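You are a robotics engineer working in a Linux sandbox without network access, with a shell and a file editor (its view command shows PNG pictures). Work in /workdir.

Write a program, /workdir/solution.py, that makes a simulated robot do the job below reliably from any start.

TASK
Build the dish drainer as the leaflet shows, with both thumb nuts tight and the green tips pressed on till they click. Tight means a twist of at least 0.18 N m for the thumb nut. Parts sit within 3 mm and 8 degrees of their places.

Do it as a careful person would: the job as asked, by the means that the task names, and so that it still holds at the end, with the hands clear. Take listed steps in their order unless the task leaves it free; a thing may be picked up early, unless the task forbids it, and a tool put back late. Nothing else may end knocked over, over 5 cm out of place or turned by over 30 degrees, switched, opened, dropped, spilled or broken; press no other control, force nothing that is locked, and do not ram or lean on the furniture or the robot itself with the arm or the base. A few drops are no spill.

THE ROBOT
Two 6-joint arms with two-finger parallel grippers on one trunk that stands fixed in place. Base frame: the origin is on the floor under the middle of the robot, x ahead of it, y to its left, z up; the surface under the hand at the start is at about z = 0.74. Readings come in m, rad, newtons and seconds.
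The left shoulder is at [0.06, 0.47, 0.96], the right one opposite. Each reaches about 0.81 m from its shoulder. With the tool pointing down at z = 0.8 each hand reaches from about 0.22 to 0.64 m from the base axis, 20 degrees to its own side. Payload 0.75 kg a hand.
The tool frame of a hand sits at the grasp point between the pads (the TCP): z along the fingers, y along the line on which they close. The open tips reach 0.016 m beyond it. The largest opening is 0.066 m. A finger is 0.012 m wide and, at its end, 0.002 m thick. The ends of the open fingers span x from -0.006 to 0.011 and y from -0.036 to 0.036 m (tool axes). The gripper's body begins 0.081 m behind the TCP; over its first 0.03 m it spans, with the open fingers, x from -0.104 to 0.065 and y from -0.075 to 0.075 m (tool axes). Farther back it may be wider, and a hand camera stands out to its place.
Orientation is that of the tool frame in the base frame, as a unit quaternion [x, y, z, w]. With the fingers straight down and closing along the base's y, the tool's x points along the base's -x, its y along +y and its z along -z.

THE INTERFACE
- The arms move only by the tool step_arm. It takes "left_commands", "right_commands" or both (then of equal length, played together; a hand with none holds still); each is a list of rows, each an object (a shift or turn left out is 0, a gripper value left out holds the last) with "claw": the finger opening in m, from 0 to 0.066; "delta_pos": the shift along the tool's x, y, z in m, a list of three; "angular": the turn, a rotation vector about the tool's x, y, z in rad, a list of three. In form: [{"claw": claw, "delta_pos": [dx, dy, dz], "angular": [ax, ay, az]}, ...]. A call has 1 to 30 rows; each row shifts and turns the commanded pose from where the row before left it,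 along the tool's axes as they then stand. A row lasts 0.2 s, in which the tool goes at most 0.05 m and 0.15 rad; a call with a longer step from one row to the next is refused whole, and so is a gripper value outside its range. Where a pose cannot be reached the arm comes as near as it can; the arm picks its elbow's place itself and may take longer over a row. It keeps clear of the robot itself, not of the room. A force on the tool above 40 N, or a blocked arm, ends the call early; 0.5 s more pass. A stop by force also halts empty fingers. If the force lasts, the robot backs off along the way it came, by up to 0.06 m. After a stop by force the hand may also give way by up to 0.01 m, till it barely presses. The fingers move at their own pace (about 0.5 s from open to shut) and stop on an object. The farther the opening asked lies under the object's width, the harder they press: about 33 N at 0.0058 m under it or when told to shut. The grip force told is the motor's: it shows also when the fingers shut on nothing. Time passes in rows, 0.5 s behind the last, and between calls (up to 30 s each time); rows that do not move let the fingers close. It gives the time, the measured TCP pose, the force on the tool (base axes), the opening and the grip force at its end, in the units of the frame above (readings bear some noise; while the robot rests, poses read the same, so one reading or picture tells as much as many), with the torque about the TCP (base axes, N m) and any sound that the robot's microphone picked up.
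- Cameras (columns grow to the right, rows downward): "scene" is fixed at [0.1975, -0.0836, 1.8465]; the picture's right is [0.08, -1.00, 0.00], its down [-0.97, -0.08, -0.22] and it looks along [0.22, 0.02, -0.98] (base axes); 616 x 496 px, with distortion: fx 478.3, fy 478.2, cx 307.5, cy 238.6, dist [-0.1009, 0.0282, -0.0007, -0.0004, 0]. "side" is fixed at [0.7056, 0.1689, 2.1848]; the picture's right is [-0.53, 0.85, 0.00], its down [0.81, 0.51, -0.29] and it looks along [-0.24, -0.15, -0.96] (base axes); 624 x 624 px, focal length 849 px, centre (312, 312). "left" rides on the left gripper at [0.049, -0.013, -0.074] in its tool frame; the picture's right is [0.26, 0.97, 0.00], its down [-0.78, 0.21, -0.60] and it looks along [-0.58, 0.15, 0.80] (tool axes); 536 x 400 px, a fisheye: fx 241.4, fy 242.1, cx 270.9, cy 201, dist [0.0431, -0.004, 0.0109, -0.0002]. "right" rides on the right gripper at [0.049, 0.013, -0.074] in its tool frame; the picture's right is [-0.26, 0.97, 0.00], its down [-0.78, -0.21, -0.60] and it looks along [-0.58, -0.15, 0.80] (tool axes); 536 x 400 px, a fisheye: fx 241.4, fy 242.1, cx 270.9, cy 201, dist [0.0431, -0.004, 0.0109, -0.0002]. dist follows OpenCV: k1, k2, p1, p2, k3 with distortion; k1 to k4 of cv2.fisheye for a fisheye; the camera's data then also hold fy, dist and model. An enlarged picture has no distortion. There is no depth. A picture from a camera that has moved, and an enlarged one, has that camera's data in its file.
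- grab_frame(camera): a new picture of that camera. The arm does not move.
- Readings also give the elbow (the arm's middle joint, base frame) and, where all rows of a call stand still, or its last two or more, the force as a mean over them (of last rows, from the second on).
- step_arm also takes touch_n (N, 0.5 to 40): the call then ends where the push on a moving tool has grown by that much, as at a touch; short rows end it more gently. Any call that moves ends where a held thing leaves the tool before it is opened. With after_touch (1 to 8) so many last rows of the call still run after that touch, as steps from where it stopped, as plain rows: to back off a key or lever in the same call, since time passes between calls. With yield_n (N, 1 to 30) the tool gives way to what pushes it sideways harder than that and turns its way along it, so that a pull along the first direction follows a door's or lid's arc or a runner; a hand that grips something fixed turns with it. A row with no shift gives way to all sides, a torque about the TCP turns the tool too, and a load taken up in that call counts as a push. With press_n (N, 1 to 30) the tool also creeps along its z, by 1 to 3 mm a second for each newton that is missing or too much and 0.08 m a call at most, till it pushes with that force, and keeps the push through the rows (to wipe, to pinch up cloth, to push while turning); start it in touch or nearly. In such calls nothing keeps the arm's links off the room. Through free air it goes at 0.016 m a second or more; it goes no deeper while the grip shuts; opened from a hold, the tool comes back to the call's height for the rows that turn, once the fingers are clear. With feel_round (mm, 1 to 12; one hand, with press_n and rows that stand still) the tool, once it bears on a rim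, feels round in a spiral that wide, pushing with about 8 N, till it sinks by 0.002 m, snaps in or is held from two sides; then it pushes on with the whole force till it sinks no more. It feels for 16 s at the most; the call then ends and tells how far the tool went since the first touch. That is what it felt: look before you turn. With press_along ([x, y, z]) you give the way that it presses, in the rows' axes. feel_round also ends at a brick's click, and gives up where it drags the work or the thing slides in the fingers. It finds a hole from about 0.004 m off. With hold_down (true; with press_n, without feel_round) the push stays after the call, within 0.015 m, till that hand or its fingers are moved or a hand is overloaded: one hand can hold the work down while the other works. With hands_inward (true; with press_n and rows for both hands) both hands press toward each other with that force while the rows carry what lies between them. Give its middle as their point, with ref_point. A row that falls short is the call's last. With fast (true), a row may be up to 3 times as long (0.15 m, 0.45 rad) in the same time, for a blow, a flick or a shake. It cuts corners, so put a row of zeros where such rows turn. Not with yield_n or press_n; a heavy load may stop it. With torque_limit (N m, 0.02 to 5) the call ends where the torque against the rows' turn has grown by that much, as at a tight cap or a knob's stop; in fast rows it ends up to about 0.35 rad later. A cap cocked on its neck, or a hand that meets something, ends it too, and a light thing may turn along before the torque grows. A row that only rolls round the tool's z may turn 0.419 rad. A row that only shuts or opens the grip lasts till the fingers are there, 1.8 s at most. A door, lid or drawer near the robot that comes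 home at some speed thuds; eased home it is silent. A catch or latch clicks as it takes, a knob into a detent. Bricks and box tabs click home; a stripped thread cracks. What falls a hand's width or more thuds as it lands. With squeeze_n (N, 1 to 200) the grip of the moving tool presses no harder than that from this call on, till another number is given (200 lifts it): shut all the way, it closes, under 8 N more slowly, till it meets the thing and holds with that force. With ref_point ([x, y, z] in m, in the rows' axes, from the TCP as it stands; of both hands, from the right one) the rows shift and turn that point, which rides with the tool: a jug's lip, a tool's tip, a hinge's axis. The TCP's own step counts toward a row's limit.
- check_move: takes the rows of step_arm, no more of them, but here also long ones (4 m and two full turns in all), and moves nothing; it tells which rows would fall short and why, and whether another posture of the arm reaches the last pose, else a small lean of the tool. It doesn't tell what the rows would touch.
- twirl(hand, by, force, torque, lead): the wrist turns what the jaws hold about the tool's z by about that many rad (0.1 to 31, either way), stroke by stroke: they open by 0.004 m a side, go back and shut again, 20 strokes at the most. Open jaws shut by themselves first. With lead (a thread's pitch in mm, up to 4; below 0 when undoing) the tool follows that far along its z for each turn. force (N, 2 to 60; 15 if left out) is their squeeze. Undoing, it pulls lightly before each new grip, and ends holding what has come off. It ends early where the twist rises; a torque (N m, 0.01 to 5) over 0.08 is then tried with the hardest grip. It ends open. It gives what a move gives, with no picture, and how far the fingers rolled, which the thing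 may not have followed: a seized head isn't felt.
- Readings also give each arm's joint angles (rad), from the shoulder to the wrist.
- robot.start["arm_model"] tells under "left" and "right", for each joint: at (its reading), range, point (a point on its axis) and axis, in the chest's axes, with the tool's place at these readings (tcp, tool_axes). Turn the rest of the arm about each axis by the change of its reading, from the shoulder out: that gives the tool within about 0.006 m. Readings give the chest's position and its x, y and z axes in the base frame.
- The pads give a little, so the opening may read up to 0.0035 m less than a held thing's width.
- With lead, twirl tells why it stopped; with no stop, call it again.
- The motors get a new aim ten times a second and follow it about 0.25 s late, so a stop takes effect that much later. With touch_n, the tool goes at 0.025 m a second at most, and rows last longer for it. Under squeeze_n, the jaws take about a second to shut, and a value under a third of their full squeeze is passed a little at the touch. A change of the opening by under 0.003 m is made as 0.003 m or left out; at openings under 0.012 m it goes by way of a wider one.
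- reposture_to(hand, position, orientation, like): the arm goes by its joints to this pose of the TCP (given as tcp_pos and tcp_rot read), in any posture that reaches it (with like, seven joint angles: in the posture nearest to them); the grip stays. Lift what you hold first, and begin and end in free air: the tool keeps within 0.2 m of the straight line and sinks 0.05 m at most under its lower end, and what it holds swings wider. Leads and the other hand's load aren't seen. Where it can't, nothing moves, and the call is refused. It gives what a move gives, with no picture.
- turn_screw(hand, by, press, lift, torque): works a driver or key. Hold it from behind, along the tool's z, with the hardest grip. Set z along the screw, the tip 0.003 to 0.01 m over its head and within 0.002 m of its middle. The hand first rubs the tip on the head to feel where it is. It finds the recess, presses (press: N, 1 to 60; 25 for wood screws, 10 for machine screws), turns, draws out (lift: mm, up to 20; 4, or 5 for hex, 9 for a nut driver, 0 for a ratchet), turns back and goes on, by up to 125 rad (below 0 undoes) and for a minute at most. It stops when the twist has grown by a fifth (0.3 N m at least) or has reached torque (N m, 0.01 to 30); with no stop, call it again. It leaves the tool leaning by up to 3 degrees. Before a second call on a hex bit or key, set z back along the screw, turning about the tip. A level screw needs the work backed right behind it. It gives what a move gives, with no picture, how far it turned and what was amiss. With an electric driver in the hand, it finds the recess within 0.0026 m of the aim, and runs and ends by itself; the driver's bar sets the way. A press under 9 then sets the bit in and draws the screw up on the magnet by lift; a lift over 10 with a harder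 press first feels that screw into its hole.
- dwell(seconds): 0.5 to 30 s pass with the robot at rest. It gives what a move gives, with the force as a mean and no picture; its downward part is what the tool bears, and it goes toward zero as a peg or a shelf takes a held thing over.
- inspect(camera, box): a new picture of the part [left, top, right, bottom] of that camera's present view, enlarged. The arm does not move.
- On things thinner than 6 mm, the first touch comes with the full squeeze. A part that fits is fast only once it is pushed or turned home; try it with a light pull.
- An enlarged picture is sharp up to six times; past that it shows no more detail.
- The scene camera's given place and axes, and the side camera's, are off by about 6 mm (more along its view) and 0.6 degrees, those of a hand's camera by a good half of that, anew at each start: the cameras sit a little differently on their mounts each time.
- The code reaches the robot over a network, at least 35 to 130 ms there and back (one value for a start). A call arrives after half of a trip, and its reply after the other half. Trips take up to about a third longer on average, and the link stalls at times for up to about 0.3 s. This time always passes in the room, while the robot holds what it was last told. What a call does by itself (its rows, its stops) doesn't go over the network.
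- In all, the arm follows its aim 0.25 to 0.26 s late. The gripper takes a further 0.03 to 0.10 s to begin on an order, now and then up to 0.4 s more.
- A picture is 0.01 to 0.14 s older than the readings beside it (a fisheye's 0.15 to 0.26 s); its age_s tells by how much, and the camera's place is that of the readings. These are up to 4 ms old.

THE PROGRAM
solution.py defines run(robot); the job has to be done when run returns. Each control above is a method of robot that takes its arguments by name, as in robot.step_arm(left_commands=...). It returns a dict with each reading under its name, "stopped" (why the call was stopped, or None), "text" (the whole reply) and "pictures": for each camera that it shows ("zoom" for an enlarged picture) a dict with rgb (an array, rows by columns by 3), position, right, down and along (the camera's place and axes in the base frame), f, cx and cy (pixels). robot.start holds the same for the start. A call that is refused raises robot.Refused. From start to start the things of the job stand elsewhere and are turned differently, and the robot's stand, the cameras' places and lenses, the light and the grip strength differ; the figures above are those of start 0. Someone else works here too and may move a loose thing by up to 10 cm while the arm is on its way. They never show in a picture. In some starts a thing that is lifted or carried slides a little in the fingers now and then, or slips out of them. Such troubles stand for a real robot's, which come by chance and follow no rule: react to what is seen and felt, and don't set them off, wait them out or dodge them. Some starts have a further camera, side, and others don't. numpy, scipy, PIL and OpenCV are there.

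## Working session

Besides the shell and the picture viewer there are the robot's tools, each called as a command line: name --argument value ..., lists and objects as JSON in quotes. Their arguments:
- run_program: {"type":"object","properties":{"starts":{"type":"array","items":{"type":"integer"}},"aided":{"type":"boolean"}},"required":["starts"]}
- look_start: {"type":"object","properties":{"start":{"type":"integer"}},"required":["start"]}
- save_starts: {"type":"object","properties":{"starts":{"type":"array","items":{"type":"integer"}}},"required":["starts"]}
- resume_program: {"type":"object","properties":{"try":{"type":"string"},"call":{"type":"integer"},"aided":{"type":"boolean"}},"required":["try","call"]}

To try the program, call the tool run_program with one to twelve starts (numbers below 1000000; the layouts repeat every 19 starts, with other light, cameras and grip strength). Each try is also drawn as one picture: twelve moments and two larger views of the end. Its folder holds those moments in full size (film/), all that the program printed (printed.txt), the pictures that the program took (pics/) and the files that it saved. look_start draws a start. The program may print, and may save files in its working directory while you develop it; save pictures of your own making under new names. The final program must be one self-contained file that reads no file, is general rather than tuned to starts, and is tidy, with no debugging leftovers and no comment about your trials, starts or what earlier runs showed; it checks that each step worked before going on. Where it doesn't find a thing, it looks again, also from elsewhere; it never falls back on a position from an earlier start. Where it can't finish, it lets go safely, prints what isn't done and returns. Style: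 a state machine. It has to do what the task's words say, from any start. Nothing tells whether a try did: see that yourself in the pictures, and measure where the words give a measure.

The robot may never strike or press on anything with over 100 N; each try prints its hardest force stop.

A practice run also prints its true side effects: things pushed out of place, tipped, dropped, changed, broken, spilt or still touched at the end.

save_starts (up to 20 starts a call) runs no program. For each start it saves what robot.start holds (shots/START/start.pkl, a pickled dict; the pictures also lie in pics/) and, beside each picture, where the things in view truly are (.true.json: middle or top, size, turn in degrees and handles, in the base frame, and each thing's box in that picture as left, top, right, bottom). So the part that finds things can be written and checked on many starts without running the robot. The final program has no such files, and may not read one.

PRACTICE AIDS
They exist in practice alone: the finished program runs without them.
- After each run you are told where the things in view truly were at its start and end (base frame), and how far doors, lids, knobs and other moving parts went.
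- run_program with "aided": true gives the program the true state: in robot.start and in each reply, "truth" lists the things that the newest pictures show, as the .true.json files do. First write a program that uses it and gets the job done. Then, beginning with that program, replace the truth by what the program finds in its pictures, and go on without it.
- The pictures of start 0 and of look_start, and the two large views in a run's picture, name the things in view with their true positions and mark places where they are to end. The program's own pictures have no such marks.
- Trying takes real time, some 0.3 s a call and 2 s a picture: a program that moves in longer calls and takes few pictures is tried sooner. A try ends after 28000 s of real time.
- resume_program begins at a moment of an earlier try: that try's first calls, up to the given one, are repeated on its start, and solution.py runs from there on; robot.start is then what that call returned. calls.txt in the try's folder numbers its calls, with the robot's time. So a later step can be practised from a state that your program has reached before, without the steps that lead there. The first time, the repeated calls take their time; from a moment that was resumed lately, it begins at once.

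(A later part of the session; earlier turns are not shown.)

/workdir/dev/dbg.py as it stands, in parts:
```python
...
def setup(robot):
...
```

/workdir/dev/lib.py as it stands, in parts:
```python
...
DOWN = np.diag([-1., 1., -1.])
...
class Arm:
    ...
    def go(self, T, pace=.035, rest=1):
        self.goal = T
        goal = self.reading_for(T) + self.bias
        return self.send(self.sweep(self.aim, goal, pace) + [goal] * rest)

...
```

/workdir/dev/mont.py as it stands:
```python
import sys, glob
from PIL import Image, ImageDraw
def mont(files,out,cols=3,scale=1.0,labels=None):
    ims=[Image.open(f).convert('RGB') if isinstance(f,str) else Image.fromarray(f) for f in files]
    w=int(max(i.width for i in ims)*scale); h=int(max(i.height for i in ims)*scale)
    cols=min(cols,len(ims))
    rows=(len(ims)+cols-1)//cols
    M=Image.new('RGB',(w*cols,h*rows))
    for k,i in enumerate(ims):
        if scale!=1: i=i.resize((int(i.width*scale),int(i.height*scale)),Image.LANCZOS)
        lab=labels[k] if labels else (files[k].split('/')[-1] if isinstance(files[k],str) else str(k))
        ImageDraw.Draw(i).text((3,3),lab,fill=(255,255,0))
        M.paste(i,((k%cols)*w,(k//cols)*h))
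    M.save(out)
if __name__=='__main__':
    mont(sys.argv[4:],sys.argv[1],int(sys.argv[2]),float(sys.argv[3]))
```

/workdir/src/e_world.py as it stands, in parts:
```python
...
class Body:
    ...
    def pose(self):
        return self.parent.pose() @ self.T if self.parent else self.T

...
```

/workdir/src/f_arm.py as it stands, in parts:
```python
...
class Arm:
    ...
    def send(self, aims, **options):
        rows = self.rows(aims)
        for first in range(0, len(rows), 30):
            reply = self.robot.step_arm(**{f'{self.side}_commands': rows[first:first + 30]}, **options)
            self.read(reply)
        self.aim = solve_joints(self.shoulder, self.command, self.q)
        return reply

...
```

```bash
cd /workdir; cat src/d_view.py src/e_world.py
```

```text
# ---------------------------------------------------------------- pictures

def camera_pose(picture):
    u, _, vt = np.linalg.svd(np.array([picture[k] for k in ('right', 'down', 'along')], float).T)
    return pose(picture['position'], u @ vt)


class View:
    """A picture with its lens. Points and twists are in the camera's frame."""

    def __init__(self, picture, camera):
        self.camera = camera
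        self.rgb = np.asarray(picture['rgb'], np.float32)
        self.size = np.array(self.rgb.shape[1::-1])
        self.focal = np.array([picture['f'], picture.get('fy', picture['f'])])
        self.centre = np.array([picture['cx'], picture['cy']])
        self.model, self.dist = picture.get('model'), picture.get('dist')
        self.blurred = {}

    def pixels(self, points):
        xy, z = points[..., :2], points[..., 2:]
        if self.model == 'fisheye':
            r = np.maximum(norm(xy)[..., None], 1e-12)
            angle = np.arctan2(r, z)
            xy = xy * angle * np.polyval([*self.dist[3::-1], 1], angle ** 2) / r
        else:
            xy = xy / np.maximum(z, 1e-3)
            if self.model:
                k1, k2, p1, p2, k3 = self.dist
                r2 = np.minimum(norm(xy)[..., None] ** 2, 1.)
                xy = xy * (np.polyval([k3, k2, k1, 1], r2) + 2 * (xy @ [p2, p1])[..., None]) + r2 * [p2, p1]
        return xy * self.focal + self.centre

    def shows(self, uv, border=4):
        inside = np.all((uv > border) & (uv < self.size - 1 - border), -1)
        if self.model == 'fisheye':
            inside &= norm(uv - self.centre) < .51 * self.size[0] - border
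        return inside

    def colours(self, uv, blur):
        if blur not in self.blurred:
            self.blurred[blur] = cv2.GaussianBlur(self.rgb, (0, 0), blur)
        uv = uv.astype(np.float32)
        return cv2.remap(self.blurred[blur], uv[..., 0], uv[..., 1], cv2.INTER_LINEAR,
                         borderMode=cv2.BORDER_REPLICATE)


def likeness(rgb, colour):
    """How well pixels match a colour, from 0 to 1, whatever their brightness."""
    chroma = np.log((rgb[..., ::2] + 4) / (rgb[..., 1:2] + 4))
    return np.exp(-(norm(chroma - colour) / .3) ** 4)


def strength(step, lit):
    """The size of steps in colour. Lit faces' borders count by their drop in brightness alone."""
    mean = step.mean(-1)
    return np.where(lit[:, None], mean, np.hypot(mean, 1.5 * norm(step - mean[..., None])))


class Outline:
    """The edges of a shape that a view should show, with the shape at T before the camera."""

    def __init__(self, view, shape, T, hulls):
        self.view = view
        eye = inv(T)[:3, 3]
        E = shape.edges
        facing = np.stack([((eye - E[:, :3]) * E[:, k:k + 3]).sum(1) > 0 for k in (6, 9)], 1)
        border = facing[:, 0] != facing[:, 1]
        keep = np.where(E[:, 12] == RIM, facing[:, 0], border | (facing[:, 0] & (E[:, 12] == CREASE)))
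        E, border = E[keep], border[keep]
        points = at(T, E[:, :3])
        uv = view.pixels(points)
        keep = view.shows(uv)
        keep[keep] = ~(pierces(shape.hulls, eye, E[keep, :3], -.5 * MM)
                       | pierces(hulls, np.zeros(3), points[keep], .3 * MM))
        E, border, self.points, self.uv = E[keep], border[keep], points[keep], uv[keep]
        self.lit, self.colour = E[:, 12] == RIM, E[:, 14:]
        self.border = border & ~self.lit
        self.weight = E[:, 13] * np.where(border | self.lit, 1, .3)
        outward = np.where(self.lit[:, None], E[:, 9:12], E[:, 6:9] + E[:, 9:12])
        along, across = (view.pixels(self.points + 1e-4 * d @ T[:3, :3].T) - self.uv for d in (E[:, 3:6], outward))
        normal = unit(along[:, ::-1] * [1, -1])
        self.normal = normal * np.where((across * normal).sum(1) < 0, -1, 1)[:, None]

    def jacobian(self, about):
        """How far each edge moves outward, in pixels, with a twist about a point."""
        slope = np.stack([((self.view.pixels(self.points + d) - self.uv) * self.normal).sum(1)
                          for d in 1e-5 * np.eye(3)], 1) / 1e-5
        return np.hstack([slope, np.cross(self.points - about, slope)])

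    def colour_fit(self, inner, outer, pick):
        match, beyond = (likeness(c, self.colour[pick, None]) for c in (inner, outer))
        return (.15 + .85 * match) * (1 - .45 * beyond * self.border[pick, None])

    def rate(self, twists, about, blur):
        """How well the picture bears out each of these twists of the shape, from 0 to 1."""
        total = np.cumsum(self.weight)
        pick = np.searchsorted(total, (np.arange(70) + .5) / 70 * total[-1])
        points, reach = self.points[pick, None], (1 + blur) * self.normal[pick, None]
        lever = np.cross(twists[:, 3:], points - about)
        uv = self.view.pixels(points + twists[:, :3] + lever + .5 * np.cross(twists[:, 3:], lever))
        inner, outer = self.view.colours(uv - reach, blur), self.view.colours(uv + reach, blur)
        contrast = strength(inner - outer, self.lit[pick]) / (np.maximum(inner, outer).mean(-1) + 15)
        edge = np.tanh(np.maximum(contrast, 0) / .2) * self.colour_fit(inner, outer, pick)
        return (edge * self.view.shows(uv)).mean(0)

    def offsets(self, reach):
        """The distance in pixels to the likeliest edge near each point, and how clear that edge is."""
        s = np.arange(-reach - 3.5, reach + 3.6, .5)
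        line = self.view.colours(self.uv[:, None] + s[:, None] * self.normal[:, None], .7)
        level = line.mean(-1)
        slope = strength(line[:, :-4] - line[:, 4:], self.lit)
        before, here, after = slope[:, 2:-4], slope[:, 3:-3], slope[:, 4:-2]
        offset = s[5:-5] + .25 * (before - after) / np.minimum(before - 2 * here + after, -1e-6)
        clarity = here / (np.maximum(level[:, 1:-9], level[:, 9:-1]) + 15)
        clarity *= (here >= before) & (here > after) * (clarity > .025)
        clarity = np.minimum(clarity / .12, 1) * self.colour_fit(line[:, 1:-9], line[:, 9:-1], slice(None))
        best = np.arange(len(line)), (clarity * np.exp(-(np.clip(offset, -99, 99) / reach) ** 2)).argmax(1)
        return np.clip(offset[best], -99, 99), clarity[best]


def fit_shape(view, shape, T, hulls, about, spread, rng):
    """Fits a shape expected at T, within the covariance spread of twists about a point.

    Returns the twist found, its information matrix, the share of the outline that was
    confirmed and the length of that outline, or None if too little of the shape is in view.
    """
    outline = Outline(view, shape, T, hulls)
    if outline.weight.sum() < 5:
        return None
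    spread = spread + 1e-12 * np.eye(6)
    root, firmness = np.linalg.cholesky(spread), np.linalg.inv(spread)
    doubt = np.percentile(norm(outline.jacobian(about) @ root), 75)
    guesses, width = np.zeros((1, 6)), 1.2
    while doubt * width > 1.5:
        count = int(np.clip(60 * doubt * width, 600, 8000))
        guesses = np.vstack([guesses, guesses[np.arange(count) % len(guesses)] + width * rng.normal(size=(count, 6))])
        blur = float(np.clip(np.round(doubt * width / 8), 1, 5))
        score = outline.rate(guesses @ root.T, about, blur) - .003 * norm(guesses) ** 2
        guesses, width = guesses[np.argsort(-score)[:20]], width * .35
    twist = root @ guesses[0]
    noise = .25 * np.sqrt(max(1., view.focal[0] / 400))
    for reach in (6, 4, 3, 2.5, 2.5):
        outline = Outline(view, shape, twisted(T, twist, about), hulls)
        if outline.weight.sum() < 5:
            return None
        offset, clarity = outline.offsets(reach)
        J = outline.jacobian(about + twist[:3])
        trust = outline.weight * clarity / (noise ** 2 * max(1., outline.weight.sum() / 25))
        change = np.zeros(6)
        for k in range(5):
            tolerance = max(.5 * reach * .8 ** k, 3 * noise)
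            w = trust / (1 + ((offset - J @ change) / tolerance) ** 2) ** 2
            info = J.T @ (J * w[:, None])
            change = np.linalg.solve(info + firmness, J.T @ (w * offset) - firmness @ twist)
        twist = np.r_[twist[:3] + change[:3], rotvec(rot(change[3:]) @ rot(twist[3:]))]
    confirmed = (np.abs(offset - J @ change) < 4 * noise) * np.minimum(2 * clarity, 1)
    return twist, info, confirmed @ outline.weight / outline.weight.sum(), outline.weight.sum()


# ---------------------------------------------------------------- the arms' kinematics

UPPER_ARM, FOREARM, HAND = np.array([.05955, 0, .3]), .3, .1998
JOINT_LOW = np.array([-3., -1.75, .42, -3., -1.75, -3.])
JOINT_HIGH = np.array([3., 1.18, 2.9, 3., 2.12, 3.])
DOWN = np.diag([-1., 1., -1.])


def chain(shoulder, q):
    """The tool's pose, the joints' axes and a point on each axis."""
    waist = Rz(q[0])
    elbow = shoulder + waist @ Ry(q[1]) @ UPPER_ARM
    forearm = waist @ Ry(q[1] + q[2]) @ Rz(q[3])
    wrist = elbow + forearm[:, 2] * FOREARM
    R = forearm @ Ry(q[4]) @ Rz(q[5])
    axes = np.array([UP, waist[:, 1], waist[:, 1], forearm[:, 2], forearm[:, 1], R[:, 2]])
    return pose(wrist + R[:, 2] * HAND, R), axes, np.array([shoulder, shoulder, elbow, wrist, wrist, wrist])


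def joint_twists(shoulder, q, about):
    _, axes, points = chain(shoulder, q)
    return np.vstack([np.cross(axes, about - points).T, axes.T])


def solve_joints(shoulder, T, near):
    """The joint angles nearest to the given ones that put the tool at T, or None."""
    wrist = T[:3, 3] - T[:3, 2] * HAND - shoulder
    upper, crank = norm(UPPER_ARM), np.arctan2(UPPER_ARM[0], UPPER_ARM[2])
    cosine = (wrist @ wrist - upper ** 2 - FOREARM ** 2) / (2 * upper * FOREARM)
    if abs(cosine) > 1:
        return None
    bend = np.arccos(cosine)
    lift = np.arccos(wrist[2] / norm(wrist)) - np.arctan2(FOREARM * np.sin(bend), upper + FOREARM * cosine)
    waist = np.arctan2(wrist[1], wrist[0])
    R = (Rz(waist) @ Ry(lift + bend)).T @ T[:3, :3]
    q = np.array([waist, lift - crank, bend + crank, np.arctan2(R[1, 2], R[0, 2]),
                  np.arccos(np.clip(R[2, 2], -1, 1)), np.arctan2(R[2, 1], -R[2, 0])])
    flipped = q * [1, 1, 1, 1, -1, 1] + [0, 0, 0, np.pi, 0, np.pi]
    return min(wrap(q), wrap(flipped), key=lambda x: np.abs(x - near).sum() + 20 * np.any(np.abs(x) > 2.9))


def gravity_torques(shoulder, q):
    T, axes, points = chain(shoulder, q)
    links = [(1., (points[1] + points[2]) / 2, 2), (.8, (points[2] + points[3]) / 2, 3),
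             (.9, .55 * points[3] + .45 * T[:3, 3], 6)]
    return sum(-9.8 * mass * (np.cross(centre - points, UP) * axes).sum(1) * (np.arange(6) < joints)
               for mass, centre, joints in links)


# ---------------------------------------------------------------- where everything is

def spreads(shift, turn):
    """Standard deviations of a pose, from millimetres and degrees."""
    return np.r_[np.broadcast_to(shift, 3) * MM, np.broadcast_to(turn, 3) * DEG]


class Body:
    """A rigid thing at the pose T in its parent's frame: the room (None), another body or a hand."""

    def __init__(self, name, shape, parent, T):
        self.name, self.shape, self.parent, self.T = name, shape, parent, T

    def pose(self):
        return self.parent.pose() @ self.T if self.parent else self.T

    def correct(self, change):
        self.T = self.T @ pose(change[:3], rot(change[3:]))

    def twists(self, about):
        T = self.pose()
        R = T[:3, :3]
        return np.block([[R, np.cross(R.T, about - T[:3, 3]).T], [np.zeros((3, 3)), R]])


class World:
    """One Kalman filter over the arms' reading errors, the cameras' mounts and all bodies' poses."""

    def __init__(self):
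        self.slots, self.P = {}, np.zeros((0, 0))
        self.rng = np.random.default_rng(0)

    def add(self, item, spread):
        n = len(self.P)
        self.slots[item] = slice(n, n + len(spread))
        self.P = np.pad(self.P, (0, len(spread)))
        self.loosen(item, spread)
        return item

    def loosen(self, item, spread, frame=None):
        """Adds doubt about an item: along its own axes, or along and about those of another frame."""
        root, slot = np.diag(spread), self.slots[item]
        if frame is not None:
            root = np.linalg.solve(item.twists(frame[:3, 3]), np.kron(np.eye(2), frame[:3, :3]) @ root)
        self.P[slot, slot] += root @ root.T

    def forget(self, item, spread):
        slot = self.slots[item]
        self.P[slot], self.P[:, slot] = 0, 0
        self.loosen(item, spread)

    def twists(self, item, about):
        """How the state moves an item, as twists about a point of the room."""
        G = np.zeros((6, len(self.P)))
        while item:
            G[:, self.slots[item]] = item.twists(about)
            item = item.parent
        return G

    def attach(self, body, parent):
        """Hands a body over to another parent, where it is."""
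        T, slot = body.pose(), self.slots[body]
        F = np.eye(len(self.P))
        F[slot] = np.linalg.solve(body.twists(T[:3, 3]), self.twists(body, T[:3, 3]) - self.twists(parent, T[:3, 3]))
        self.P = F @ self.P @ F.T
        body.parent, body.T = parent, inv(parent.pose()) @ T if parent else T

    def put(self, body, parent, T, spread):
        body.parent, body.T = parent, T
        self.forget(body, spread)

    def relative(self, body, camera, about):
        """The body's pose before a camera, and how the state twists it about a point of that frame."""
        C = camera.pose()
        point = at(C, about)
        return inv(C) @ body.pose(), np.kron(np.eye(2), C[:3, :3].T) @ (self.twists(body, point) - self.twists(camera, point))

    def hiding(self, body, camera):
        """The convex pieces of everything but this body, in a camera's frame."""
        C = camera.pose()
        frames = [(other.shape, inv(other.pose()) @ C) for other in self.slots if other is not body and other.shape]
        return [hull @ T for shape, T in frames for hull in shape.hulls]

    def observe(self, view, body, need=.5, slack=None, shape=None):
        """Looks for a body in a view, and corrects the state if that share of its outline is there."""
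        shape = shape or body.shape
        about = at(inv(view.camera.pose()) @ body.pose(), shape.edges[:, :3].mean(0))
        before = self.P.copy()
        if slack is not None:
            self.loosen(body, *slack)
        T, G = self.relative(body, view.camera, about)
        S = G @ self.P @ G.T + 1e-12 * np.eye(6)
        found = fit_shape(view, shape, T, self.hiding(body, view.camera), about, S, self.rng)
        if found is None or found[2] < need:
            self.P = before
            return False
        twist, info = found[:2]
        seen, gain = twisted(T, twist, about), self.P @ np.linalg.solve(S, G).T
        for _ in range(3):
            change = gain @ twist_between(inv(view.camera.pose()) @ body.pose(), seen, about)
            for item, slot in self.slots.items():
                item.correct(change[slot])
        self.P = self.P - gain @ (S - np.linalg.solve(np.eye(6) + S @ info, S)) @ gain.T
        self.P = (self.P + self.P.T) / 2
        return True
```

```bash
cd /workdir; cat src/f_arm.py dev/dbg.py; cat solution.py
```

```text
# ---------------------------------------------------------------- the arms

def make_fingers(width):
    """The two fingers at this opening, in the tool's frame."""
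    rings = [[(x, y, z) for x, y in ((-half, 0), (half, 0), (half, thick), (-half, thick))]
             for z, half, thick in ((16, 6, 2.5), (-55, 22, 26))]
    finger = solid(np.array(rings) + (0, width / 2 / MM, 0))
    return finger + finger.moved(mm(R=Rz(np.pi)))


class Arm:
    """One arm: its readings, the errors in them, and its moves in true poses."""

    OFFSET = np.array([1.5, 1.5, 2, 3, 2, 2]) * DEG
    SAG = np.array([0, .002, .005, .005, .008, 0])
    PLAY = np.array([.5, .5, .7, 1.2, 1.2, 1.5]) * 1e-3
    FRICTION = np.array([1.5, 15, 8, 4.5, 6, 3.5]) * 1e-3

    def __init__(self, robot, world, side):
        self.robot, self.world, self.side, self.parent = robot, world, side, None
        self.sign = 1 if side == 'left' else -1
        model, chest = robot.start['arm_model'][side], np.array(robot.start['chest position'])
        self.shoulder = np.array([.06, .47 * self.sign, .96])
        self.errors = np.zeros((3, 6))
        world.add(self, np.r_[self.OFFSET, self.SAG, self.PLAY])
        self.q, self.bias, self.claw = None, np.zeros(6), .066
        self.read(robot.start)
        self.command = self.forward(self.q)
        self.aim = self.q.copy()
        picture = robot.start['pictures'][side]
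        self.lens = View(picture, None)
        self.camera = world.add(Body(side, None, self, inv(self.command) @ camera_pose(picture)), spreads(3.5, .4))

    def forward(self, q):
        return chain(self.shoulder, q)[0]

    def read(self, reply):
        """Takes the joint angles that agree best with all of a reply's readings."""
        value = {key: np.array(reply[f'{self.side}_{key}'], float)
                 for key in ('joint angles', 'tcp_pos', 'tcp_rot', 'elbow', 'width', 'grip_force')}
        q = value['joint angles'][[0, 1, 3, 4, 5, 6]] * [-self.sign, 1, 1, -self.sign, 1, -self.sign]
        T, _, points = chain(self.shoulder, q)
        told = pose(value['tcp_pos'], Rotation.from_quat(value['tcp_rot']).as_matrix())
        J = np.vstack([np.eye(6), joint_twists(self.shoulder, q, T[:3, 3]),
                       joint_twists(self.shoulder, q, points[2])[:3] * (np.arange(6) < 2)])
        misfit = np.r_[np.zeros(6), twist_between(T, told, T[:3, 3]), value['elbow'] - points[2]]
        noise = np.repeat([6e-4, 1e-4, 7e-4, 2e-4], [6, 3, 3, 3])
        q = q + np.linalg.lstsq(J / noise[:, None], misfit / noise, rcond=None)[0]
        if self.q is not None:
            self.renew_play(np.exp(-np.maximum(np.abs(q - self.q) - .002, 0).sum() / .6))
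        self.q, self.torques = q, gravity_torques(self.shoulder, q)
        self.width, self.grip = float(value['width']), float(value['grip_force'])
        self.shape = make_fingers(self.width)

    def renew_play(self, kept):
        """The part of the reading error that no model explains changes as the arm moves."""
        slot = self.world.slots[self]
        play = slice(slot.stop - 6, slot.stop)
        self.errors[2] *= kept
        self.world.P[play] *= kept
        self.world.P[:, play] *= kept
        self.world.P[play, play] += np.diag(self.PLAY ** 2 * (1 - kept ** 2))

    def error(self, torques):
        return self.errors[0] + self.errors[1] * torques + self.errors[2]

    def joints(self):
        return self.q + self.error(self.torques)

    def pose(self):
        return self.forward(self.joints())

    def correct(self, change):
        self.errors += change.reshape(3, 6)

    def twists(self, about):
        J = joint_twists(self.shoulder, self.joints(), about)
        return np.hstack([J, J * self.torques, J])

    def reading_for(self, T, near=None):
        """The joint readings at which the tool truly is at T, or None if it cannot get there."""
        q = solve_joints(self.shoulder, T, self.q if near is None else near)
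        if q is None:
            return None
        q = q - self.error(gravity_torques(self.shoulder, q))
        return q if np.all((q > JOINT_LOW) & (q < JOINT_HIGH)) else None

    def rows(self, aims):
        """The rows that take the command through these joint angles."""
        rows = []
        for aim in aims:
            for q in self.sweep(self.aim, aim, .045):
                goal = self.forward(q)
                step = inv(self.command) @ goal
                rows.append({'claw': self.claw, 'delta_pos': step[:3, 3].tolist(),
                             'angular': rotvec(step[:3, :3]).tolist()})
                self.command = goal
            self.aim = aim
        return rows

    def send(self, aims, **options):
        rows = self.rows(aims)
        for first in range(0, len(rows), 30):
            reply = self.robot.step_arm(**{f'{self.side}_commands': rows[first:first + 30]}, **options)
            self.read(reply)
        self.aim = solve_joints(self.shoulder, self.command, self.q)
        return reply

    def sweep(self, start, goal, pace=.035):
        """Joint angles from start to goal, spaced within a row's limits."""
        path = np.linspace(start, goal, 9)
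        poses = [self.forward(q) for q in path]
        steps = [twist_between(A, B, A[:3, 3]) for A, B in zip(poses, poses[1:])]
        count = 8 * max(max(norm(s[:3]) / pace, norm(s[3:]) / .13) for s in steps)
        return list(np.linspace(start, goal, int(count) + 2)[1:])

    def go(self, T, pace=.035, rest=1):
        self.goal = T
        goal = self.reading_for(T) + self.bias
        return self.send(self.sweep(self.aim, goal, pace) + [goal] * rest)

    def line(self, start, T, pace):
        """Aims that take the tool straight from the pose start to T."""
        twist = twist_between(start, T, start[:3, 3])
        count = int(max(norm(twist[:3]) / pace, norm(twist[3:]) / .1)) + 1
        return [self.reading_for(blend(start, T, (k + 1) / count)) + self.bias for k in range(count)]

    def slide(self, T, pace=.015, rest=1):
        aims = self.line(self.goal, T, pace)
        self.goal = T
        return self.send(aims + aims[-1:] * rest)

    def settle(self, T, point=None, within=.5 * MM, tries=8):
        point = T[:3, 3] if point is None else point
        self.goal = T
        for _ in range(tries):
            miss = twist_between(T, self.pose(), point)
            if norm(miss[:3] * [1, 1, .5]) < within and norm(miss[3:]) < .7 * DEG:
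                break
            goal = self.reading_for(T)
            self.bias += .8 * (goal - self.q)
            self.send([goal + self.bias])
        return _

    def set_claw(self, width):
        self.claw = width
        return self.send([self.aim] * 3)

    def look(self, points=None, margin=1.3):
        """A new view from the hand's camera, enlarged on these points of the room if any are given."""
        if points is None:
            return View(self.robot.grab_frame(camera=self.side)['pictures'][self.side], self.camera)
        uv = self.lens.pixels(at(inv(self.camera.pose()), points))
        half = np.clip(np.ptp(uv, axis=0).max() * margin / 2 + 8, 45, 190)
        middle = np.clip((uv.min(0) + uv.max(0)) / 2, half, self.lens.size - half)
        box = np.r_[middle - half, middle + half].astype(int).tolist()
        return View(self.robot.inspect(camera=self.side, box=box)['pictures']['zoom'], self.camera)


import sys; sys.path.insert(0,'/workdir/dev')
import lib, numpy as np, cv2, pickle
from lib import *
from PIL import Image
from mont import mont
np.set_printoptions(precision=2, suppress=True, linewidth=170)
LAST={}
_fit=lib.fit_shape
def fit_spy(view,shape,T,hulls,about,spread,rng):
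    r=_fit(view,shape,T,hulls,about,spread,rng)
    LAST.update(view=view,shape=shape,T=T,hulls=hulls,about=about,r=r,S=spread)
    return r
lib.fit_shape=fit_spy
def overlay(im,view,shape,T,hulls=(),col=None,sc=1):
    o=Outline(view,shape,T,hulls)
    if not len(o.uv): return im
    off,cl=o.offsets(2.5)
    for u,d,c in zip(o.uv,off,cl):
        u=(u+.5)*sc-.5
        cv2.circle(im,(int(u[0]*16),int(u[1]*16)),13,col or ((0,255,255) if abs(d)<1 and c>.25 else (255,0,0)),-1,cv2.LINE_AA,4)
    return im
def canvas(view,sc=1):
    return np.ascontiguousarray(cv2.resize(view.rgb.astype(np.uint8),None,fx=sc,fy=sc,interpolation=cv2.INTER_CUBIC))
def last_overlay(im=None,sc=1):
    L=LAST; im=canvas(L['view'],sc) if im is None else im
    T=L['T'] if L['r'] is None else twisted(L['T'],L['r'][0],L['about'])
    return overlay(im,L['view'],L['shape'],T,L['hulls'],sc=sc)
def last_text():
    r=LAST['r']
    return 'none' if r is None else 'sh %.2f n %d d %s %s'%(r[2],r[3],(r[0][:3]*1e3).round(1),(r[0][3:]/DEG).round(1))
def xyy(T): return '(%.1f %.1f %.1f | %.2f tilt %.2f)'%(*(T[:3,3]*1e3),yaw_of(T)/DEG,np.arccos(min(1,abs(T[2,2])))/DEG)
class Rec:
    def __init__(s,robot): s.r=robot; s.start=robot.start; s.Refused=robot.Refused; s.log=[('start',{},robot.start)]; s.n=0; s.last=robot.start
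    def __getattr__(s,k):
        f=getattr(s.r,k)
        def g(**kw):
            r=f(**kw); s.log.append((k,kw,r)); s.n+=1
            if 'clock' in r: s.last=r
            return r
        return g
    def mark(s,*a): s.log.append(('mark',a,None))
    def save(s): pickle.dump(s.log,open('log.pkl','wb'))
def facing(tilt=0,yaw=0): return Rz(yaw*DEG)@Ry(-tilt*DEG)@DOWN
LAY={'L':[('hoop%d'%k,'HOOP',mm(-90+44*k,-60,-15)) for k in range(5)]+[('cup','CUP',mm(-55,80,0)),('div','DIVIDER',mm(59.5,79.5,-15,Rz(np.pi/2)@Ry(-2.5*DEG)))],
 'R':[('peg%d'%k,'PEG',mm(-85,-95+62*k,-15)) for k in range(4)]+[('tip%d'%k,'TIP',mm(-28,-105+58*k,0)) for k in range(4)]+[('post0','POST',mm(30,40,-15)),('post1','POST',mm(30,100,-15)),('nut0','NUT',mm(30,-100,0)),('nut1','NUT',mm(30,-35,0)),('rail','RAIL',mm(90,0,8,Rz(np.pi/2)))]}
def setup(robot):
    w=World(); A={s:Arm(robot,w,s) for s in('left','right')}
    p=robot.start['pictures']['scene']; cam=w.add(Body('scene',None,None,camera_pose(p)),spreads((6,6,9),.6)); v=View(p,cam); B={}
    for n,sh,y,z in(('base',BASE,0,765),('L',TRAY,320,760),('R',TRAY,-320,760)):
        if n!='base': y+=B['base'].T[1,3]/MM
        B[n]=w.add(Body(n,sh,None,mm(450,y,z,Rz(-np.pi/2))),spreads((60,60,.3),(.02,.02,7)))
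        w.observe(v,B[n],need=.3); w.loosen(B[n],spreads((4,4,0),(0,0,.5)))
    for t in LAY:
        for n,sh,T in LAY[t]: B[n]=w.add(Body(n,getattr(lib,sh),B[t],T),spreads((2,2,.2),(1,1,2)))
    return w,A,B

class Lab:
    def __init__(s,robot):
        s.robot=Rec(robot); s.w,s.A,s.B=setup(s.robot); s.f=open('out.txt','w'); s.ims=[]; s.L,s.R=s.A['left'],s.A['right']
    def P(s,*a): print('%.0f'%s.robot.last['clock'],*a,file=s.f,flush=True)
    def see(s,a,names,zoom=None,slack=None,keep=True):
        v=a.look(zoom); im=canvas(v)
        for n in names:
            ok=s.w.observe(v,s.B[n],.4,slack if n==names[-1] else None); last_overlay(im)
            if keep or not ok: s.P(a.side,n,ok,last_text(),xyy(s.B[n].pose()))
        if keep: s.ims.append(im)
    def at(s,a,pt,dist,tilt,yaw):
        R=facing(tilt,yaw); T=pose(pt-R[:,2]*dist,R)
        if a.reading_for(T) is None: return False
        a.go(T,rest=2); return True
    def calib(s,a):
        g=a.sign; b=s.B['base'].pose()[:3,3]; t='L' if g>0 else 'R'
        for dx,dy,d,ti,ya in((.02,.06,.2,25,-30*g),(0,.1,.17,0,50*g),(0,.08,.17,15,-80*g),(.0,.03,.15,35,-45*g)):
            if s.at(a,b+[dx,dy*g,0],d,ti,ya): s.see(a,['base'],keep=False)
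        for ti,ya in((30,0),(0,0)):
            if s.at(a,s.B[t].pose()[:3,3]+[.02,0,0],.22,ti,ya): s.see(a,[t],keep=False)
    def pts(s,n): return at(s.B[n].pose(),s.B[n].shape.edges[:,:3])
    def end(s):
        s.robot.save()
        for k in range(0,len(s.ims),12): mont(s.ims[k:k+12],'m%d.png'%(k//12),4,.9)
import sys; sys.path.insert(0,'/workdir/dev')
from dbg import *
def run(robot):
    w,A,B=setup(robot); L,a=A['left'],A['right']
    L.go(pose((.33,.4,1.02),DOWN))
    a.go(pose((.36,-.14,.93),DOWN),rest=3); out={}
    def seq(name,j,step,n=22,exc=None):
        D=[]; g=a.aim.copy(); g0=g.copy()
        for s in [1]*n+[-1]*n:
            g=g+np.eye(6)[j]*step*s
            a.send([g] if exc is None else [g+exc,g]); D.append(np.r_[g-g0,a.q-g0])
        out[name]=np.array(D)
    seq('roll',5,1.5e-3); seq('waist',0,.7e-3); seq('pitch',4,1.5e-3); seq('fore',3,1.5e-3); seq('elbow',2,2e-3);seq('shoulder',1,2.5e-3)
    e=np.eye(6)[5]*.1
    seq('waist+',0,.7e-3,exc=e); seq('pitch+',4,1.5e-3,exc=e); seq('elbow+',2,2e-3,exc=e)
    pickle.dump(out,open('seq.pkl','wb'))
```

View /workdir/start0/pics/000_scene.png

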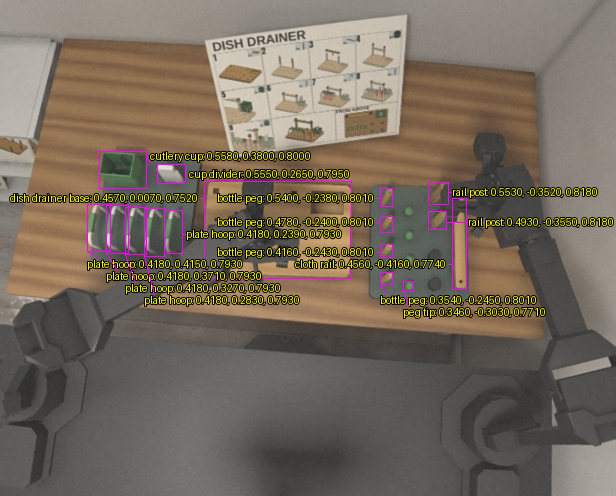

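```bash
cd /workdir; ls pics start0/pics runs/010_start1 runs/010_start1/film; cat runs/010_start1/calls.txt | tail -30 | cut -c1-200
```

```text
pics:
all0.png
all12.png
all18.png
all6.png
leaf.png
m.png
m2.png

runs/010_start1:
calls.txt
film
film.png
log.pkl
m0.png
out.txt
pics
printed.txt
solution.py

runs/010_start1/film:
00_0s.png
01_21s.png
02_40s.png
03_52s.png
04_72s.png
05_89s.png
06_105s.png
07_126s.png
08_148s.png
09_165s.png
10_203s.png
11_242s.png

start0/pics:
000_left.json
000_left.png
000_right.json
000_right.png
000_scene.json
000_scene.png
000_side.json
000_side.png
186 204.3 s step_arm
187 205.0 s step_arm
188 205.8 s step_arm
189 206.5 s step_arm
190 207.3 s step_arm
191 208.0 s step_arm
192 208.8 s step_arm
193 209.5 s step_arm
194 210.3 s step_arm
195 210.3 s grab_frame
196 210.4 s inspect
197 211.2 s step_arm
198 211.9 s step_arm
199 212.7 s step_arm
200 213.4 s step_arm
201 214.2 s step_arm
202 214.9 s step_arm
203 215.7 s step_arm
204 216.4 s step_arm
205 234.2 s step_arm
206 234.2 s grab_frame
207 235.8 s step_arm
208 236.6 s step_arm
209 237.3 s step_arm
210 238.1 s step_arm
211 238.8 s step_arm
212 239.6 s step_arm
213 240.3 s step_arm
214 241.1 s step_arm
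215 241.8 s step_arm
```

View /workdir/pics/leaf.png

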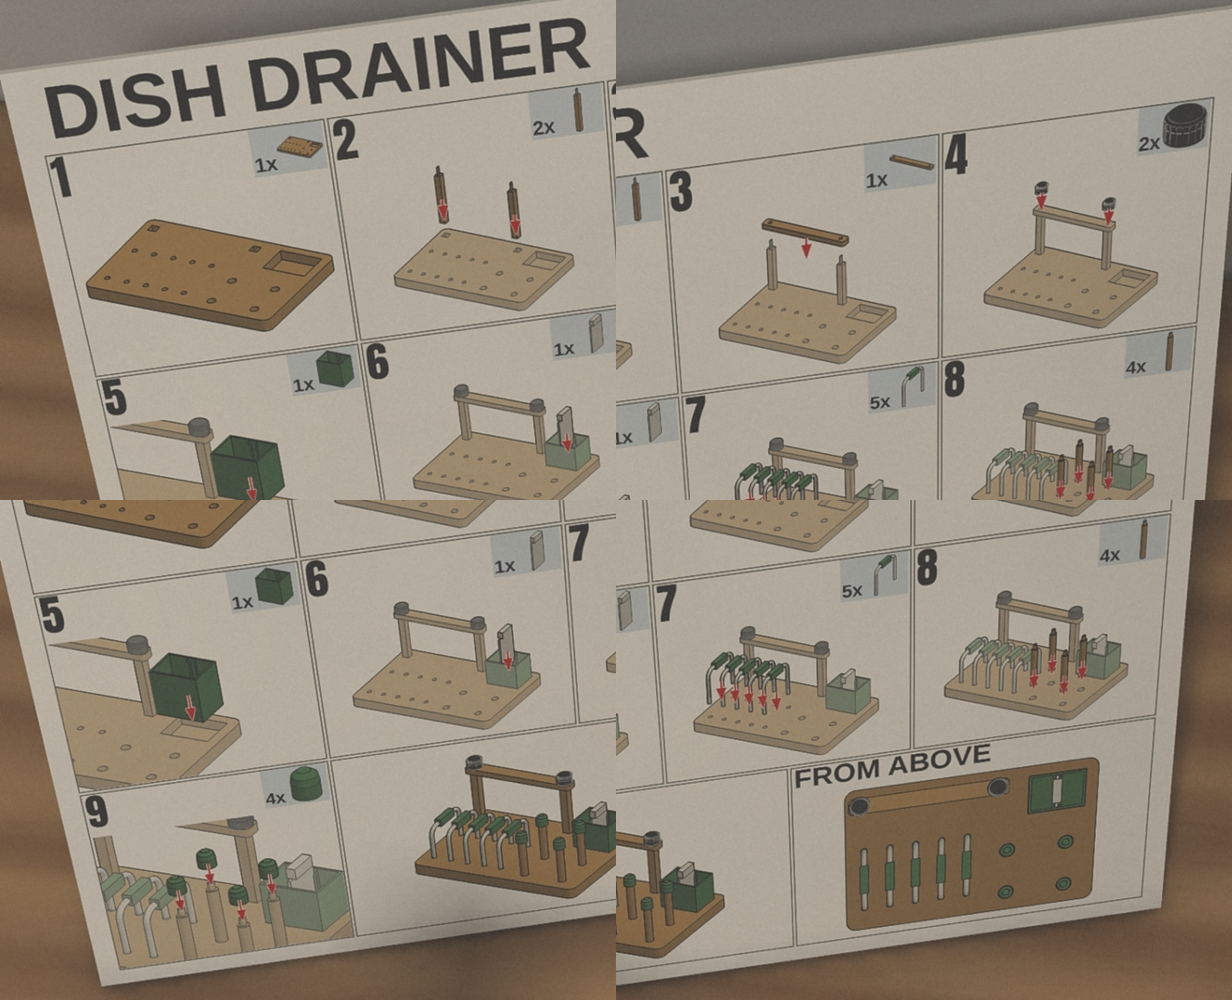

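```bash
cd /workdir; cat runs/010_start1/solution.py; cat runs/010_start1/out.txt | cut -c1-220 | tail -70
```

```text
import sys; sys.path.insert(0,'/workdir/dev')
from dbg import *
def run(robot):
    x=Lab(robot)
    try: work(x)
    finally: x.end()
def work(x):
    L,R,B,w,P=x.L,x.R,x.B,x.w,x.P
    x.calib(L); x.calib(R)
    peg=B['peg0']; grip=mm(0,0,88,Rz(np.pi/2)@DOWN); up=lambda T,z: mm(z=z)@T
    R.claw=.035; R.go(up(peg.pose()@grip,60)); x.see(R,['R']); x.see(R,['peg0'],x.pts('peg0'))
    G=peg.pose()@grip; R.slide(up(G,5)); P('settle',R.settle(G))
    R.set_claw(0); P('w',R.width,R.grip)
    w.attach(peg,R); slip=lambda:(spreads((1,1,1),(1,2,1)),R.pose())
    R.slide(up(G,30),.006); x.see(R,['peg0'],x.pts('peg0'),slip()); P('in hand',xyy(peg.T),xyy(peg.T@mm(z=88)))
    R.slide(up(G,120))
    H=B['base'].pose()@mm(130,-82,0)
    def tool(dx,dy,z):
        Hh=B['base'].pose()@mm(130+dx,-82+dy,z); Hh[:3,:3]=Hh[:3,:3]@Rz(yaw_of(inv(Hh)@peg.pose())); return Hh@inv(peg.T)
    def rel(): 
        T=inv(B['base'].pose()@mm(130,-82,0))@peg.pose(); return '%s tilt %s'%((T[:3,3]*1e3).round(2),(T[:2,2]/DEG).round(1))
    R.go(tool(0,0,120)); R.slide(tool(0,0,40))
    # left camera from the side
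    f=peg.pose()[:3,3]; Rl=facing(50,-90); T=pose(f-Rl[:,2]*.10+[0,0,.02],Rl)
    if L.reading_for(T) is not None:
        L.go(up(T,60)); L.go(T,rest=2); x.see(L,['base']); x.see(L,['peg0'],f+np.eye(3)*.01); L.go(up(T,80)); L.go(pose((.35,.35,1.),DOWN))
    R.slide(tool(0,0,6))
    for dx,dy in((0,0),(.6,0),(0,.6),(1.2,0),(0,-1.2),(-1.8,0),(0,1.8),(2.5,0),(0,0)):
        x.see(R,['base'],keep=False); x.see(R,['peg0'],x.pts('peg0'),(spreads(.2,.3),R.pose()),keep=dx==0==dy)
        n=R.settle(tool(dx,dy,2.5),peg.pose()[:3,3],.35*MM); a=rel()
        R.slide(tool(dx,dy,-1),.0015); b=rel(); r=R.slide(tool(dx,dy,-10),.002)
        P((dx,dy),n,'hover',a,'| -1',b,'| -10',rel(),r['right_wrist_force'])
        R.slide(tool(dx,dy,12),.005); R.slide(tool(dx,dy,4),.004)
    for dx,dy in((2,0),(0,-2.5)):
        x.see(R,['base'],keep=False); x.see(R,['peg0'],x.pts('peg0'),(spreads(.2,.3),R.pose()),keep=False)
        R.settle(tool(dx,dy,2.),peg.pose()[:3,3]); P('feel from',rel())
        r=x.robot.step_arm(right_commands=[{}]*10,press_n=8,feel_round=4); R.read(r); P(rel(),{k:v for k,v in r.items() if not k.startswith(('left_','right_','chest','text'))},r['text'][-300:])
        R.command=R.forward(R.q); R.aim=R.q.copy(); R.goal=R.pose(); x.see(R,['base','peg0'],slack=slip())
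        R.slide(tool(dx,dy,12),.005); P('up',rel()); R.settle(tool(0,0,8))
38 right R True sh 0.99 n 68 d [ 1.3 -0.2 -0.2] [0. 0. 0.] (425.9 -338.7 760.1 | -90.48 tilt 0.00)
38 right peg0 True sh 0.88 n 64 d [ 0.4  0.3 -0. ] [-0.1  0.1 -0.1] (332.2 -252.6 745.2 | -90.34 tilt 0.17)
46 settle 7
48 w 0.0126 33.1
50 right peg0 True sh 0.79 n 53 d [-0.3  0.2 -0.6] [-0.6  0.8 -0.2] (332.4 -252.6 773.8 | -89.75 tilt 0.72)
50 in hand (-0.7 0.6 87.7 | -90.59 tilt 0.78) (0.4 0.3 -0.3 | -90.59 tilt 0.78)
61 left base True sh 0.99 n 136 d [0.7 0.5 0.6] [-0.1  0.1  0. ] (400.6 9.3 765.0 | -93.20 tilt 0.01)
61 left peg0 True sh 0.98 n 24 d [-0.3  0.6  0.6] [ 0.1 -0.7 -0.6] (315.2 -114.0 816.3 | -90.34 tilt 0.95)
69 right peg0 True sh 0.60 n 53 d [-0.1  0.   0.1] [-0.1 -0.1 -0.2] (317.7 -111.5 781.6 | -90.34 tilt 1.25)
78 (0, 0) 7 hover [-1.25  0.42  3.02] tilt [0.2 0.1] | -1 [-3.06  2.33  2.59] tilt [ 0.6 -0.2] | -10 [-6.73  4.97  0.39] tilt [ 1.3 -0.7] [-1.0, -0.5, 13.4]
90 (0.6, 0) 7 hover [ 1.14 -0.89  1.92] tilt [-0.1  0.1] | -1 [ 1.08 -0.6   1.86] tilt [-0.  0.] | -10 [-2.52  2.25  1.53] tilt [ 0.7 -0.6] [1.1, 0.5, 10.6]
101 (0, 0.6) 6 hover [0.13 0.39 2.32] tilt [-0.2 -0. ] | -1 [-1.23  3.39  1.43] tilt [ 0.1 -0.2] | -10 [-6.04  8.41  0.75] tilt [ 1.1 -0.9] [-2.2, -1.4, 16.5]
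114 (1.2, 0) 7 hover [0.21 1.34 3.65] tilt [ 0.2 -0. ] | -1 [-1.74  3.53  3.33] tilt [ 0.7 -0.4] | -10 [-3.96  6.61  0.47] tilt [ 1.2 -0.9] [-1.3, -1.8, 12.4]
126 (0, -1.2) 7 hover [ 0.12 -1.84  2.23] tilt [-0.1  0.1] | -1 [-0.88 -0.41  2.2 ] tilt [ 0.1 -0.2] | -10 [-4.28  5.53  1.75] tilt [ 1. -1.] [-0.8, -1.0, 3.6]
138 (-1.8, 0) 7 hover [-1.68 -2.12  1.64] tilt [-0.1  0.2] | -1 [-1.68 -1.8   0.65] tilt [-0.1  0.1] | -10 [-5.02  2.2  -0.4 ] tilt [ 0.6 -0.6] [-0.7, -2.6, 14.2]
151 (0, 1.8) 7 hover [0.85 2.37 1.99] tilt [-0.1  0. ] | -1 [-0.64  4.03  2.28] tilt [ 0.2 -0.2] | -10 [-3.56  8.84  1.49] tilt [ 1.1 -0.7] [-0.2, -1.8, 8.4]
154 right peg0 False sh 0.28 n 46 d [-0.4 -0.3 -0.1] [ 0.2 -0.3  0. ] (317.7 -115.9 770.8 | -93.89 tilt 0.29)
163 (2.5, 0) 7 hover [0.36 2.9  5.23] tilt [ 0.3 -0.5] | -1 [0.09 3.43 1.85] tilt [ 0.3 -0.5] | -10 [-2.88  6.76 -0.62] tilt [ 0.8 -1.1] [-0.8, -1.0, 13.4]
166 right peg0 True sh 0.59 n 49 d [ 0.3 -0.5 -0.4] [0.8 0.2 0.6] (312.8 -116.5 766.2 | -94.59 tilt 0.59)
175 (0, 0) 7 hover [ 0.58 -0.72  1.5 ] tilt [-0.1  0.3] | -1 [ 0.63 -0.43  1.34] tilt [-0.1  0.2] | -10 [-2.8   1.31 -0.99] tilt [ 0.5 -0.2] [-0.5, 1.6, 11.0]
178 right peg0 False sh 0.26 n 54 d [0.4 0.  0. ] [-0.1  0.8  0.2] (307.1 -116.7 767.7 | -94.37 tilt 0.71)
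185 feel from [ 2.95 -0.68  2.8 ] tilt [-0.2  0.2]
203 [-0.68  9.71 -3.18] tilt [ 1.4 -0.9] {'stopped': None, 'clock': 202.6, "right joints allow a turn about the tool's z of": [1.92, -4.014], 'the right tool went since the first touch': [0.0004, -0.0014, -0.0039], 'pict
right_elbow: [0.1621, -0.3241, 1.209]
right joints allow a turn about the tool's z of: [1.92, -4.014]
the right tool went since the first touch: [0.0004, -0.0014, -0.0039]
chest position: [-0.0001, 0.0001, 0.96]
chest axes: [[1.0, 0.0, 0.0002], [0.0, 1.0, -0.0001], [-0.0002, 0.0001, 1.0]]
203 right base True sh 0.89 n 192 d [0.  0.1 0.2] [-0.  0. -0.] (400.9 8.8 765.0 | -93.27 tilt 0.00)
203 right peg0 True sh 0.70 n 42 d [-1.3 -2.5 -1.7] [ 3.6 -0.8 -1. ] (313.9 -116.8 761.7 | -94.16 tilt 3.00)
204 up [8.05 7.77 7.09] tilt [0.2 0.6]
210 right peg0 False sh 0.21 n 49 d [-0.7  0.3  0.1] [-0.4 -1.7  0.3] (314.1 -114.4 772.9 | -95.08 tilt 0.60)
216 feel from [ 0.58 -3.55  0.55] tilt [-0.4  0.1]
234 [-2.89  4.1  -6.  ] tilt [ 0.8 -1.2] {'stopped': None, 'clock': 234.2, "right joints allow a turn about the tool's z of": [1.92, -4.189], 'the right tool went since the first touch': [-0.0002, 0.0001, -0.0031], 'pict
right_elbow: [0.1541, -0.322, 1.2109]
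right joints allow a turn about the tool's z of: [1.92, -4.189]
the right tool went since the first touch: [-0.0002, 0.0001, -0.0031]
chest position: [-0.0, -0.0001, 0.96]
chest axes: [[1.0, 0.0, 0.0001], [0.0, 1.0, 0.0001], [-0.0001, -0.0001, 1.0]]
234 right base True sh 0.40 n 186 d [-0.2  0.2  0.2] [-0. -0. -0.] (401.0 8.8 765.0 | -93.26 tilt 0.00)
234 right peg0 True sh 0.57 n 44 d [-1.9  1.1  0.7] [-3.9 -2.3 -1.1] (319.6 -119.3 759.4 | -96.57 tilt 5.06)
236 up [ -8.84 -15.96   1.71] tilt [-0.3  0.6]
```

```bash
cd /workdir; cat > solution.py <<'EOF'
import sys; sys.path.insert(0,'/workdir/dev')
from dbg import *
def run(robot):
    w,A,B=setup(robot); L,a=A['left'],A['right']
    L.go(pose((.33,.4,1.02),DOWN))
    a.go(pose((.40,-.12,.93),DOWN),rest=3); g=a.aim.copy()
    H=np.array([3.5,15,-7,4.5,-5,3])*1e-3; back=np.array([12,40,-25,25,-25,25])*1e-3
    f=open('out.txt','w')
    def P(*x): print(*x,file=f,flush=True)
    for s in (0,.5,1,1.5,2,2.5,3):
        r=[]
        for side in (1,-1):
            a.send([g+side*back]*2+[g+side*back*.5,g+side*back*.2,g]+[g+s*H*(-1)**k for k in range(14)]+[g]); r.append((a.q-g)*1e3*np.sign(H))
        P('const',s,'half',(r[0]-r[1])/2,'mid',(r[0]+r[1])/2)
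    for hi,lo,n in((3,.8,24),(2.5,1,12),(2,.8,24)):
        r=[]
        for side in (1,-1):
            for par in (1,-1):
                a.send([g+side*back]*2); t0=a.robot.step_arm(right_commands=[{}])['clock']
                rep=a.send([g+par*s*H*(-1)**k for k,s in enumerate(np.linspace(hi,lo,n))]+[g]); r.append((a.q-g)*1e3*np.sign(H))
                P('decay',hi,lo,n,side,par,r[-1],'%.1f'%(rep['clock']-t0),rep['right_wrist_force'])
EOF
```

```text
(no output)
```

run_program --starts '[1,3]'

```text
start 1: the program ran to its end; ended at 148 s after 52 calls; force stops 0; side effects: none; picture: runs/012_start1/film.png
truly, at the start (base frame, m): dish drainer base middle [0.4, 0.015, 0.752], turned -92.0 degrees; plate hoop middle [0.368, 0.415, 0.793], turned -90.0 degrees; plate hoop middle [0.368, 0.371, 0.793], turned -90.0 degrees; plate hoop middle [0.368, 0.327, 0.793], turned -90.0 degrees; plate hoop middle [0.368, 0.283, 0.793], turned -90.0 degrees; plate hoop middle [0.368, 0.239, 0.793], turned -90.0 degrees; bottle peg middle [0.335, -0.248, 0.801], turned -90.0 degrees; bottle peg middle [0.397, -0.248, 0.801], turned -90.0 degrees; bottle peg middle [0.459, -0.248, 0.801], turned -90.0 degrees; bottle peg middle [0.521, -0.247, 0.801], turned -90.0 degrees; rail post middle [0.53, -0.362, 0.818], turned -90.0 degrees; rail post middle [0.47, -0.363, 0.818], turned -90.0 degrees; cloth rail middle [0.43, -0.423, 0.774], turned 0.0 degrees; cutlery cup middle [0.508, 0.38, 0.8], turned -90.0 degrees; cup divider middle [0.505, 0.265, 0.795], turned 0.0 degrees; peg tip middle [0.325, -0.305, 0.771], turned -90.0 degrees
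truly, at the end (base frame, m): dish drainer base middle [0.4, 0.015, 0.752], turned -92.0 degrees; plate hoop middle [0.368, 0.415, 0.793], turned -90.0 degrees; plate hoop middle [0.368, 0.371, 0.793], turned -90.0 degrees; plate hoop middle [0.368, 0.327, 0.793], turned -90.0 degrees; plate hoop middle [0.368, 0.283, 0.793], turned -90.0 degrees; plate hoop middle [0.368, 0.239, 0.793], turned -90.0 degrees; bottle peg middle [0.335, -0.248, 0.801], turned -90.0 degrees; bottle peg middle [0.397, -0.248, 0.801], turned -90.0 degrees; bottle peg middle [0.459, -0.248, 0.801], turned -90.0 degrees; bottle peg middle [0.521, -0.247, 0.801], turned -90.0 degrees; rail post middle [0.53, -0.362, 0.818], turned -90.0 degrees; rail post middle [0.47, -0.363, 0.818], turned -90.0 degrees; cloth rail middle [0.43, -0.423, 0.774], turned 0.0 degrees; cutlery cup middle [0.508, 0.38, 0.8], turned -90.0 degrees; cup divider middle [0.505, 0.265, 0.795], turned 0.0 degrees; peg tip middle [0.325, -0.305, 0.771], turned -90.0 degrees

start 3: the program ran to its end; ended at 150 s after 52 calls; force stops 0; side effects: none; picture: runs/012_start3/film.png
truly, at the start (base frame, m): dish drainer base middle [0.466, 0.003, 0.752], turned -91.0 degrees; plate hoop middle [0.368, 0.415, 0.793], turned -90.0 degrees; plate hoop middle [0.368, 0.371, 0.793], turned -90.0 degrees; plate hoop middle [0.368, 0.327, 0.793], turned -90.0 degrees; plate hoop middle [0.368, 0.283, 0.793], turned -90.0 degrees; plate hoop middle [0.368, 0.239, 0.793], turned -90.0 degrees; bottle peg middle [0.315, -0.236, 0.801], turned -94.0 degrees; bottle peg middle [0.377, -0.24, 0.801], turned -94.0 degrees; bottle peg middle [0.438, -0.244, 0.801], turned -94.0 degrees; bottle peg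 middle [0.5, -0.247, 0.801], turned -94.0 degrees; rail post middle [0.502, -0.363, 0.818], turned -94.0 degrees; rail post middle [0.442, -0.359, 0.818], turned -94.0 degrees; cloth rail middle [0.399, -0.416, 0.774], turned -4.0 degrees; cutlery cup middle [0.508, 0.38, 0.8], turned -90.0 degrees; cup divider middle [0.505, 0.265, 0.795], turned 0.0 degrees; peg tip middle [0.301, -0.292, 0.771], turned -94.0 degrees
truly, at the end (base frame, m): dish drainer base middle [0.466, 0.003, 0.752], turned -91.0 degrees; plate hoop middle [0.368, 0.415, 0.793], turned -90.0 degrees; plate hoop middle [0.368, 0.371, 0.793], turned -90.0 degrees; plate hoop middle [0.368, 0.327, 0.793], turned -90.0 degrees; plate hoop middle [0.368, 0.283, 0.793], turned -90.0 degrees; plate hoop middle [0.368, 0.239, 0.793], turned -90.0 degrees; bottle peg middle [0.315, -0.236, 0.801], turned -94.0 degrees; bottle peg middle [0.377, -0.24, 0.801], turned -94.0 degrees; bottle peg middle [0.438, -0.244, 0.801], turned -94.0 degrees; bottle peg middle [0.5, -0.247, 0.801], turned -94.0 degrees; rail post middle [0.502, -0.363, 0.818], turned -94.0 degrees; rail post middle [0.442, -0.359, 0.818], turned -94.0 degrees; cloth rail middle [0.399, -0.416, 0.774], turned -4.0 degrees; cutlery cup middle [0.508, 0.38, 0.8], turned -90.0 degrees; cup divider middle [0.505, 0.265, 0.795], turned 0.0 degrees; peg tip middle [0.301, -0.292, 0.771], turned -94.0 degrees
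```

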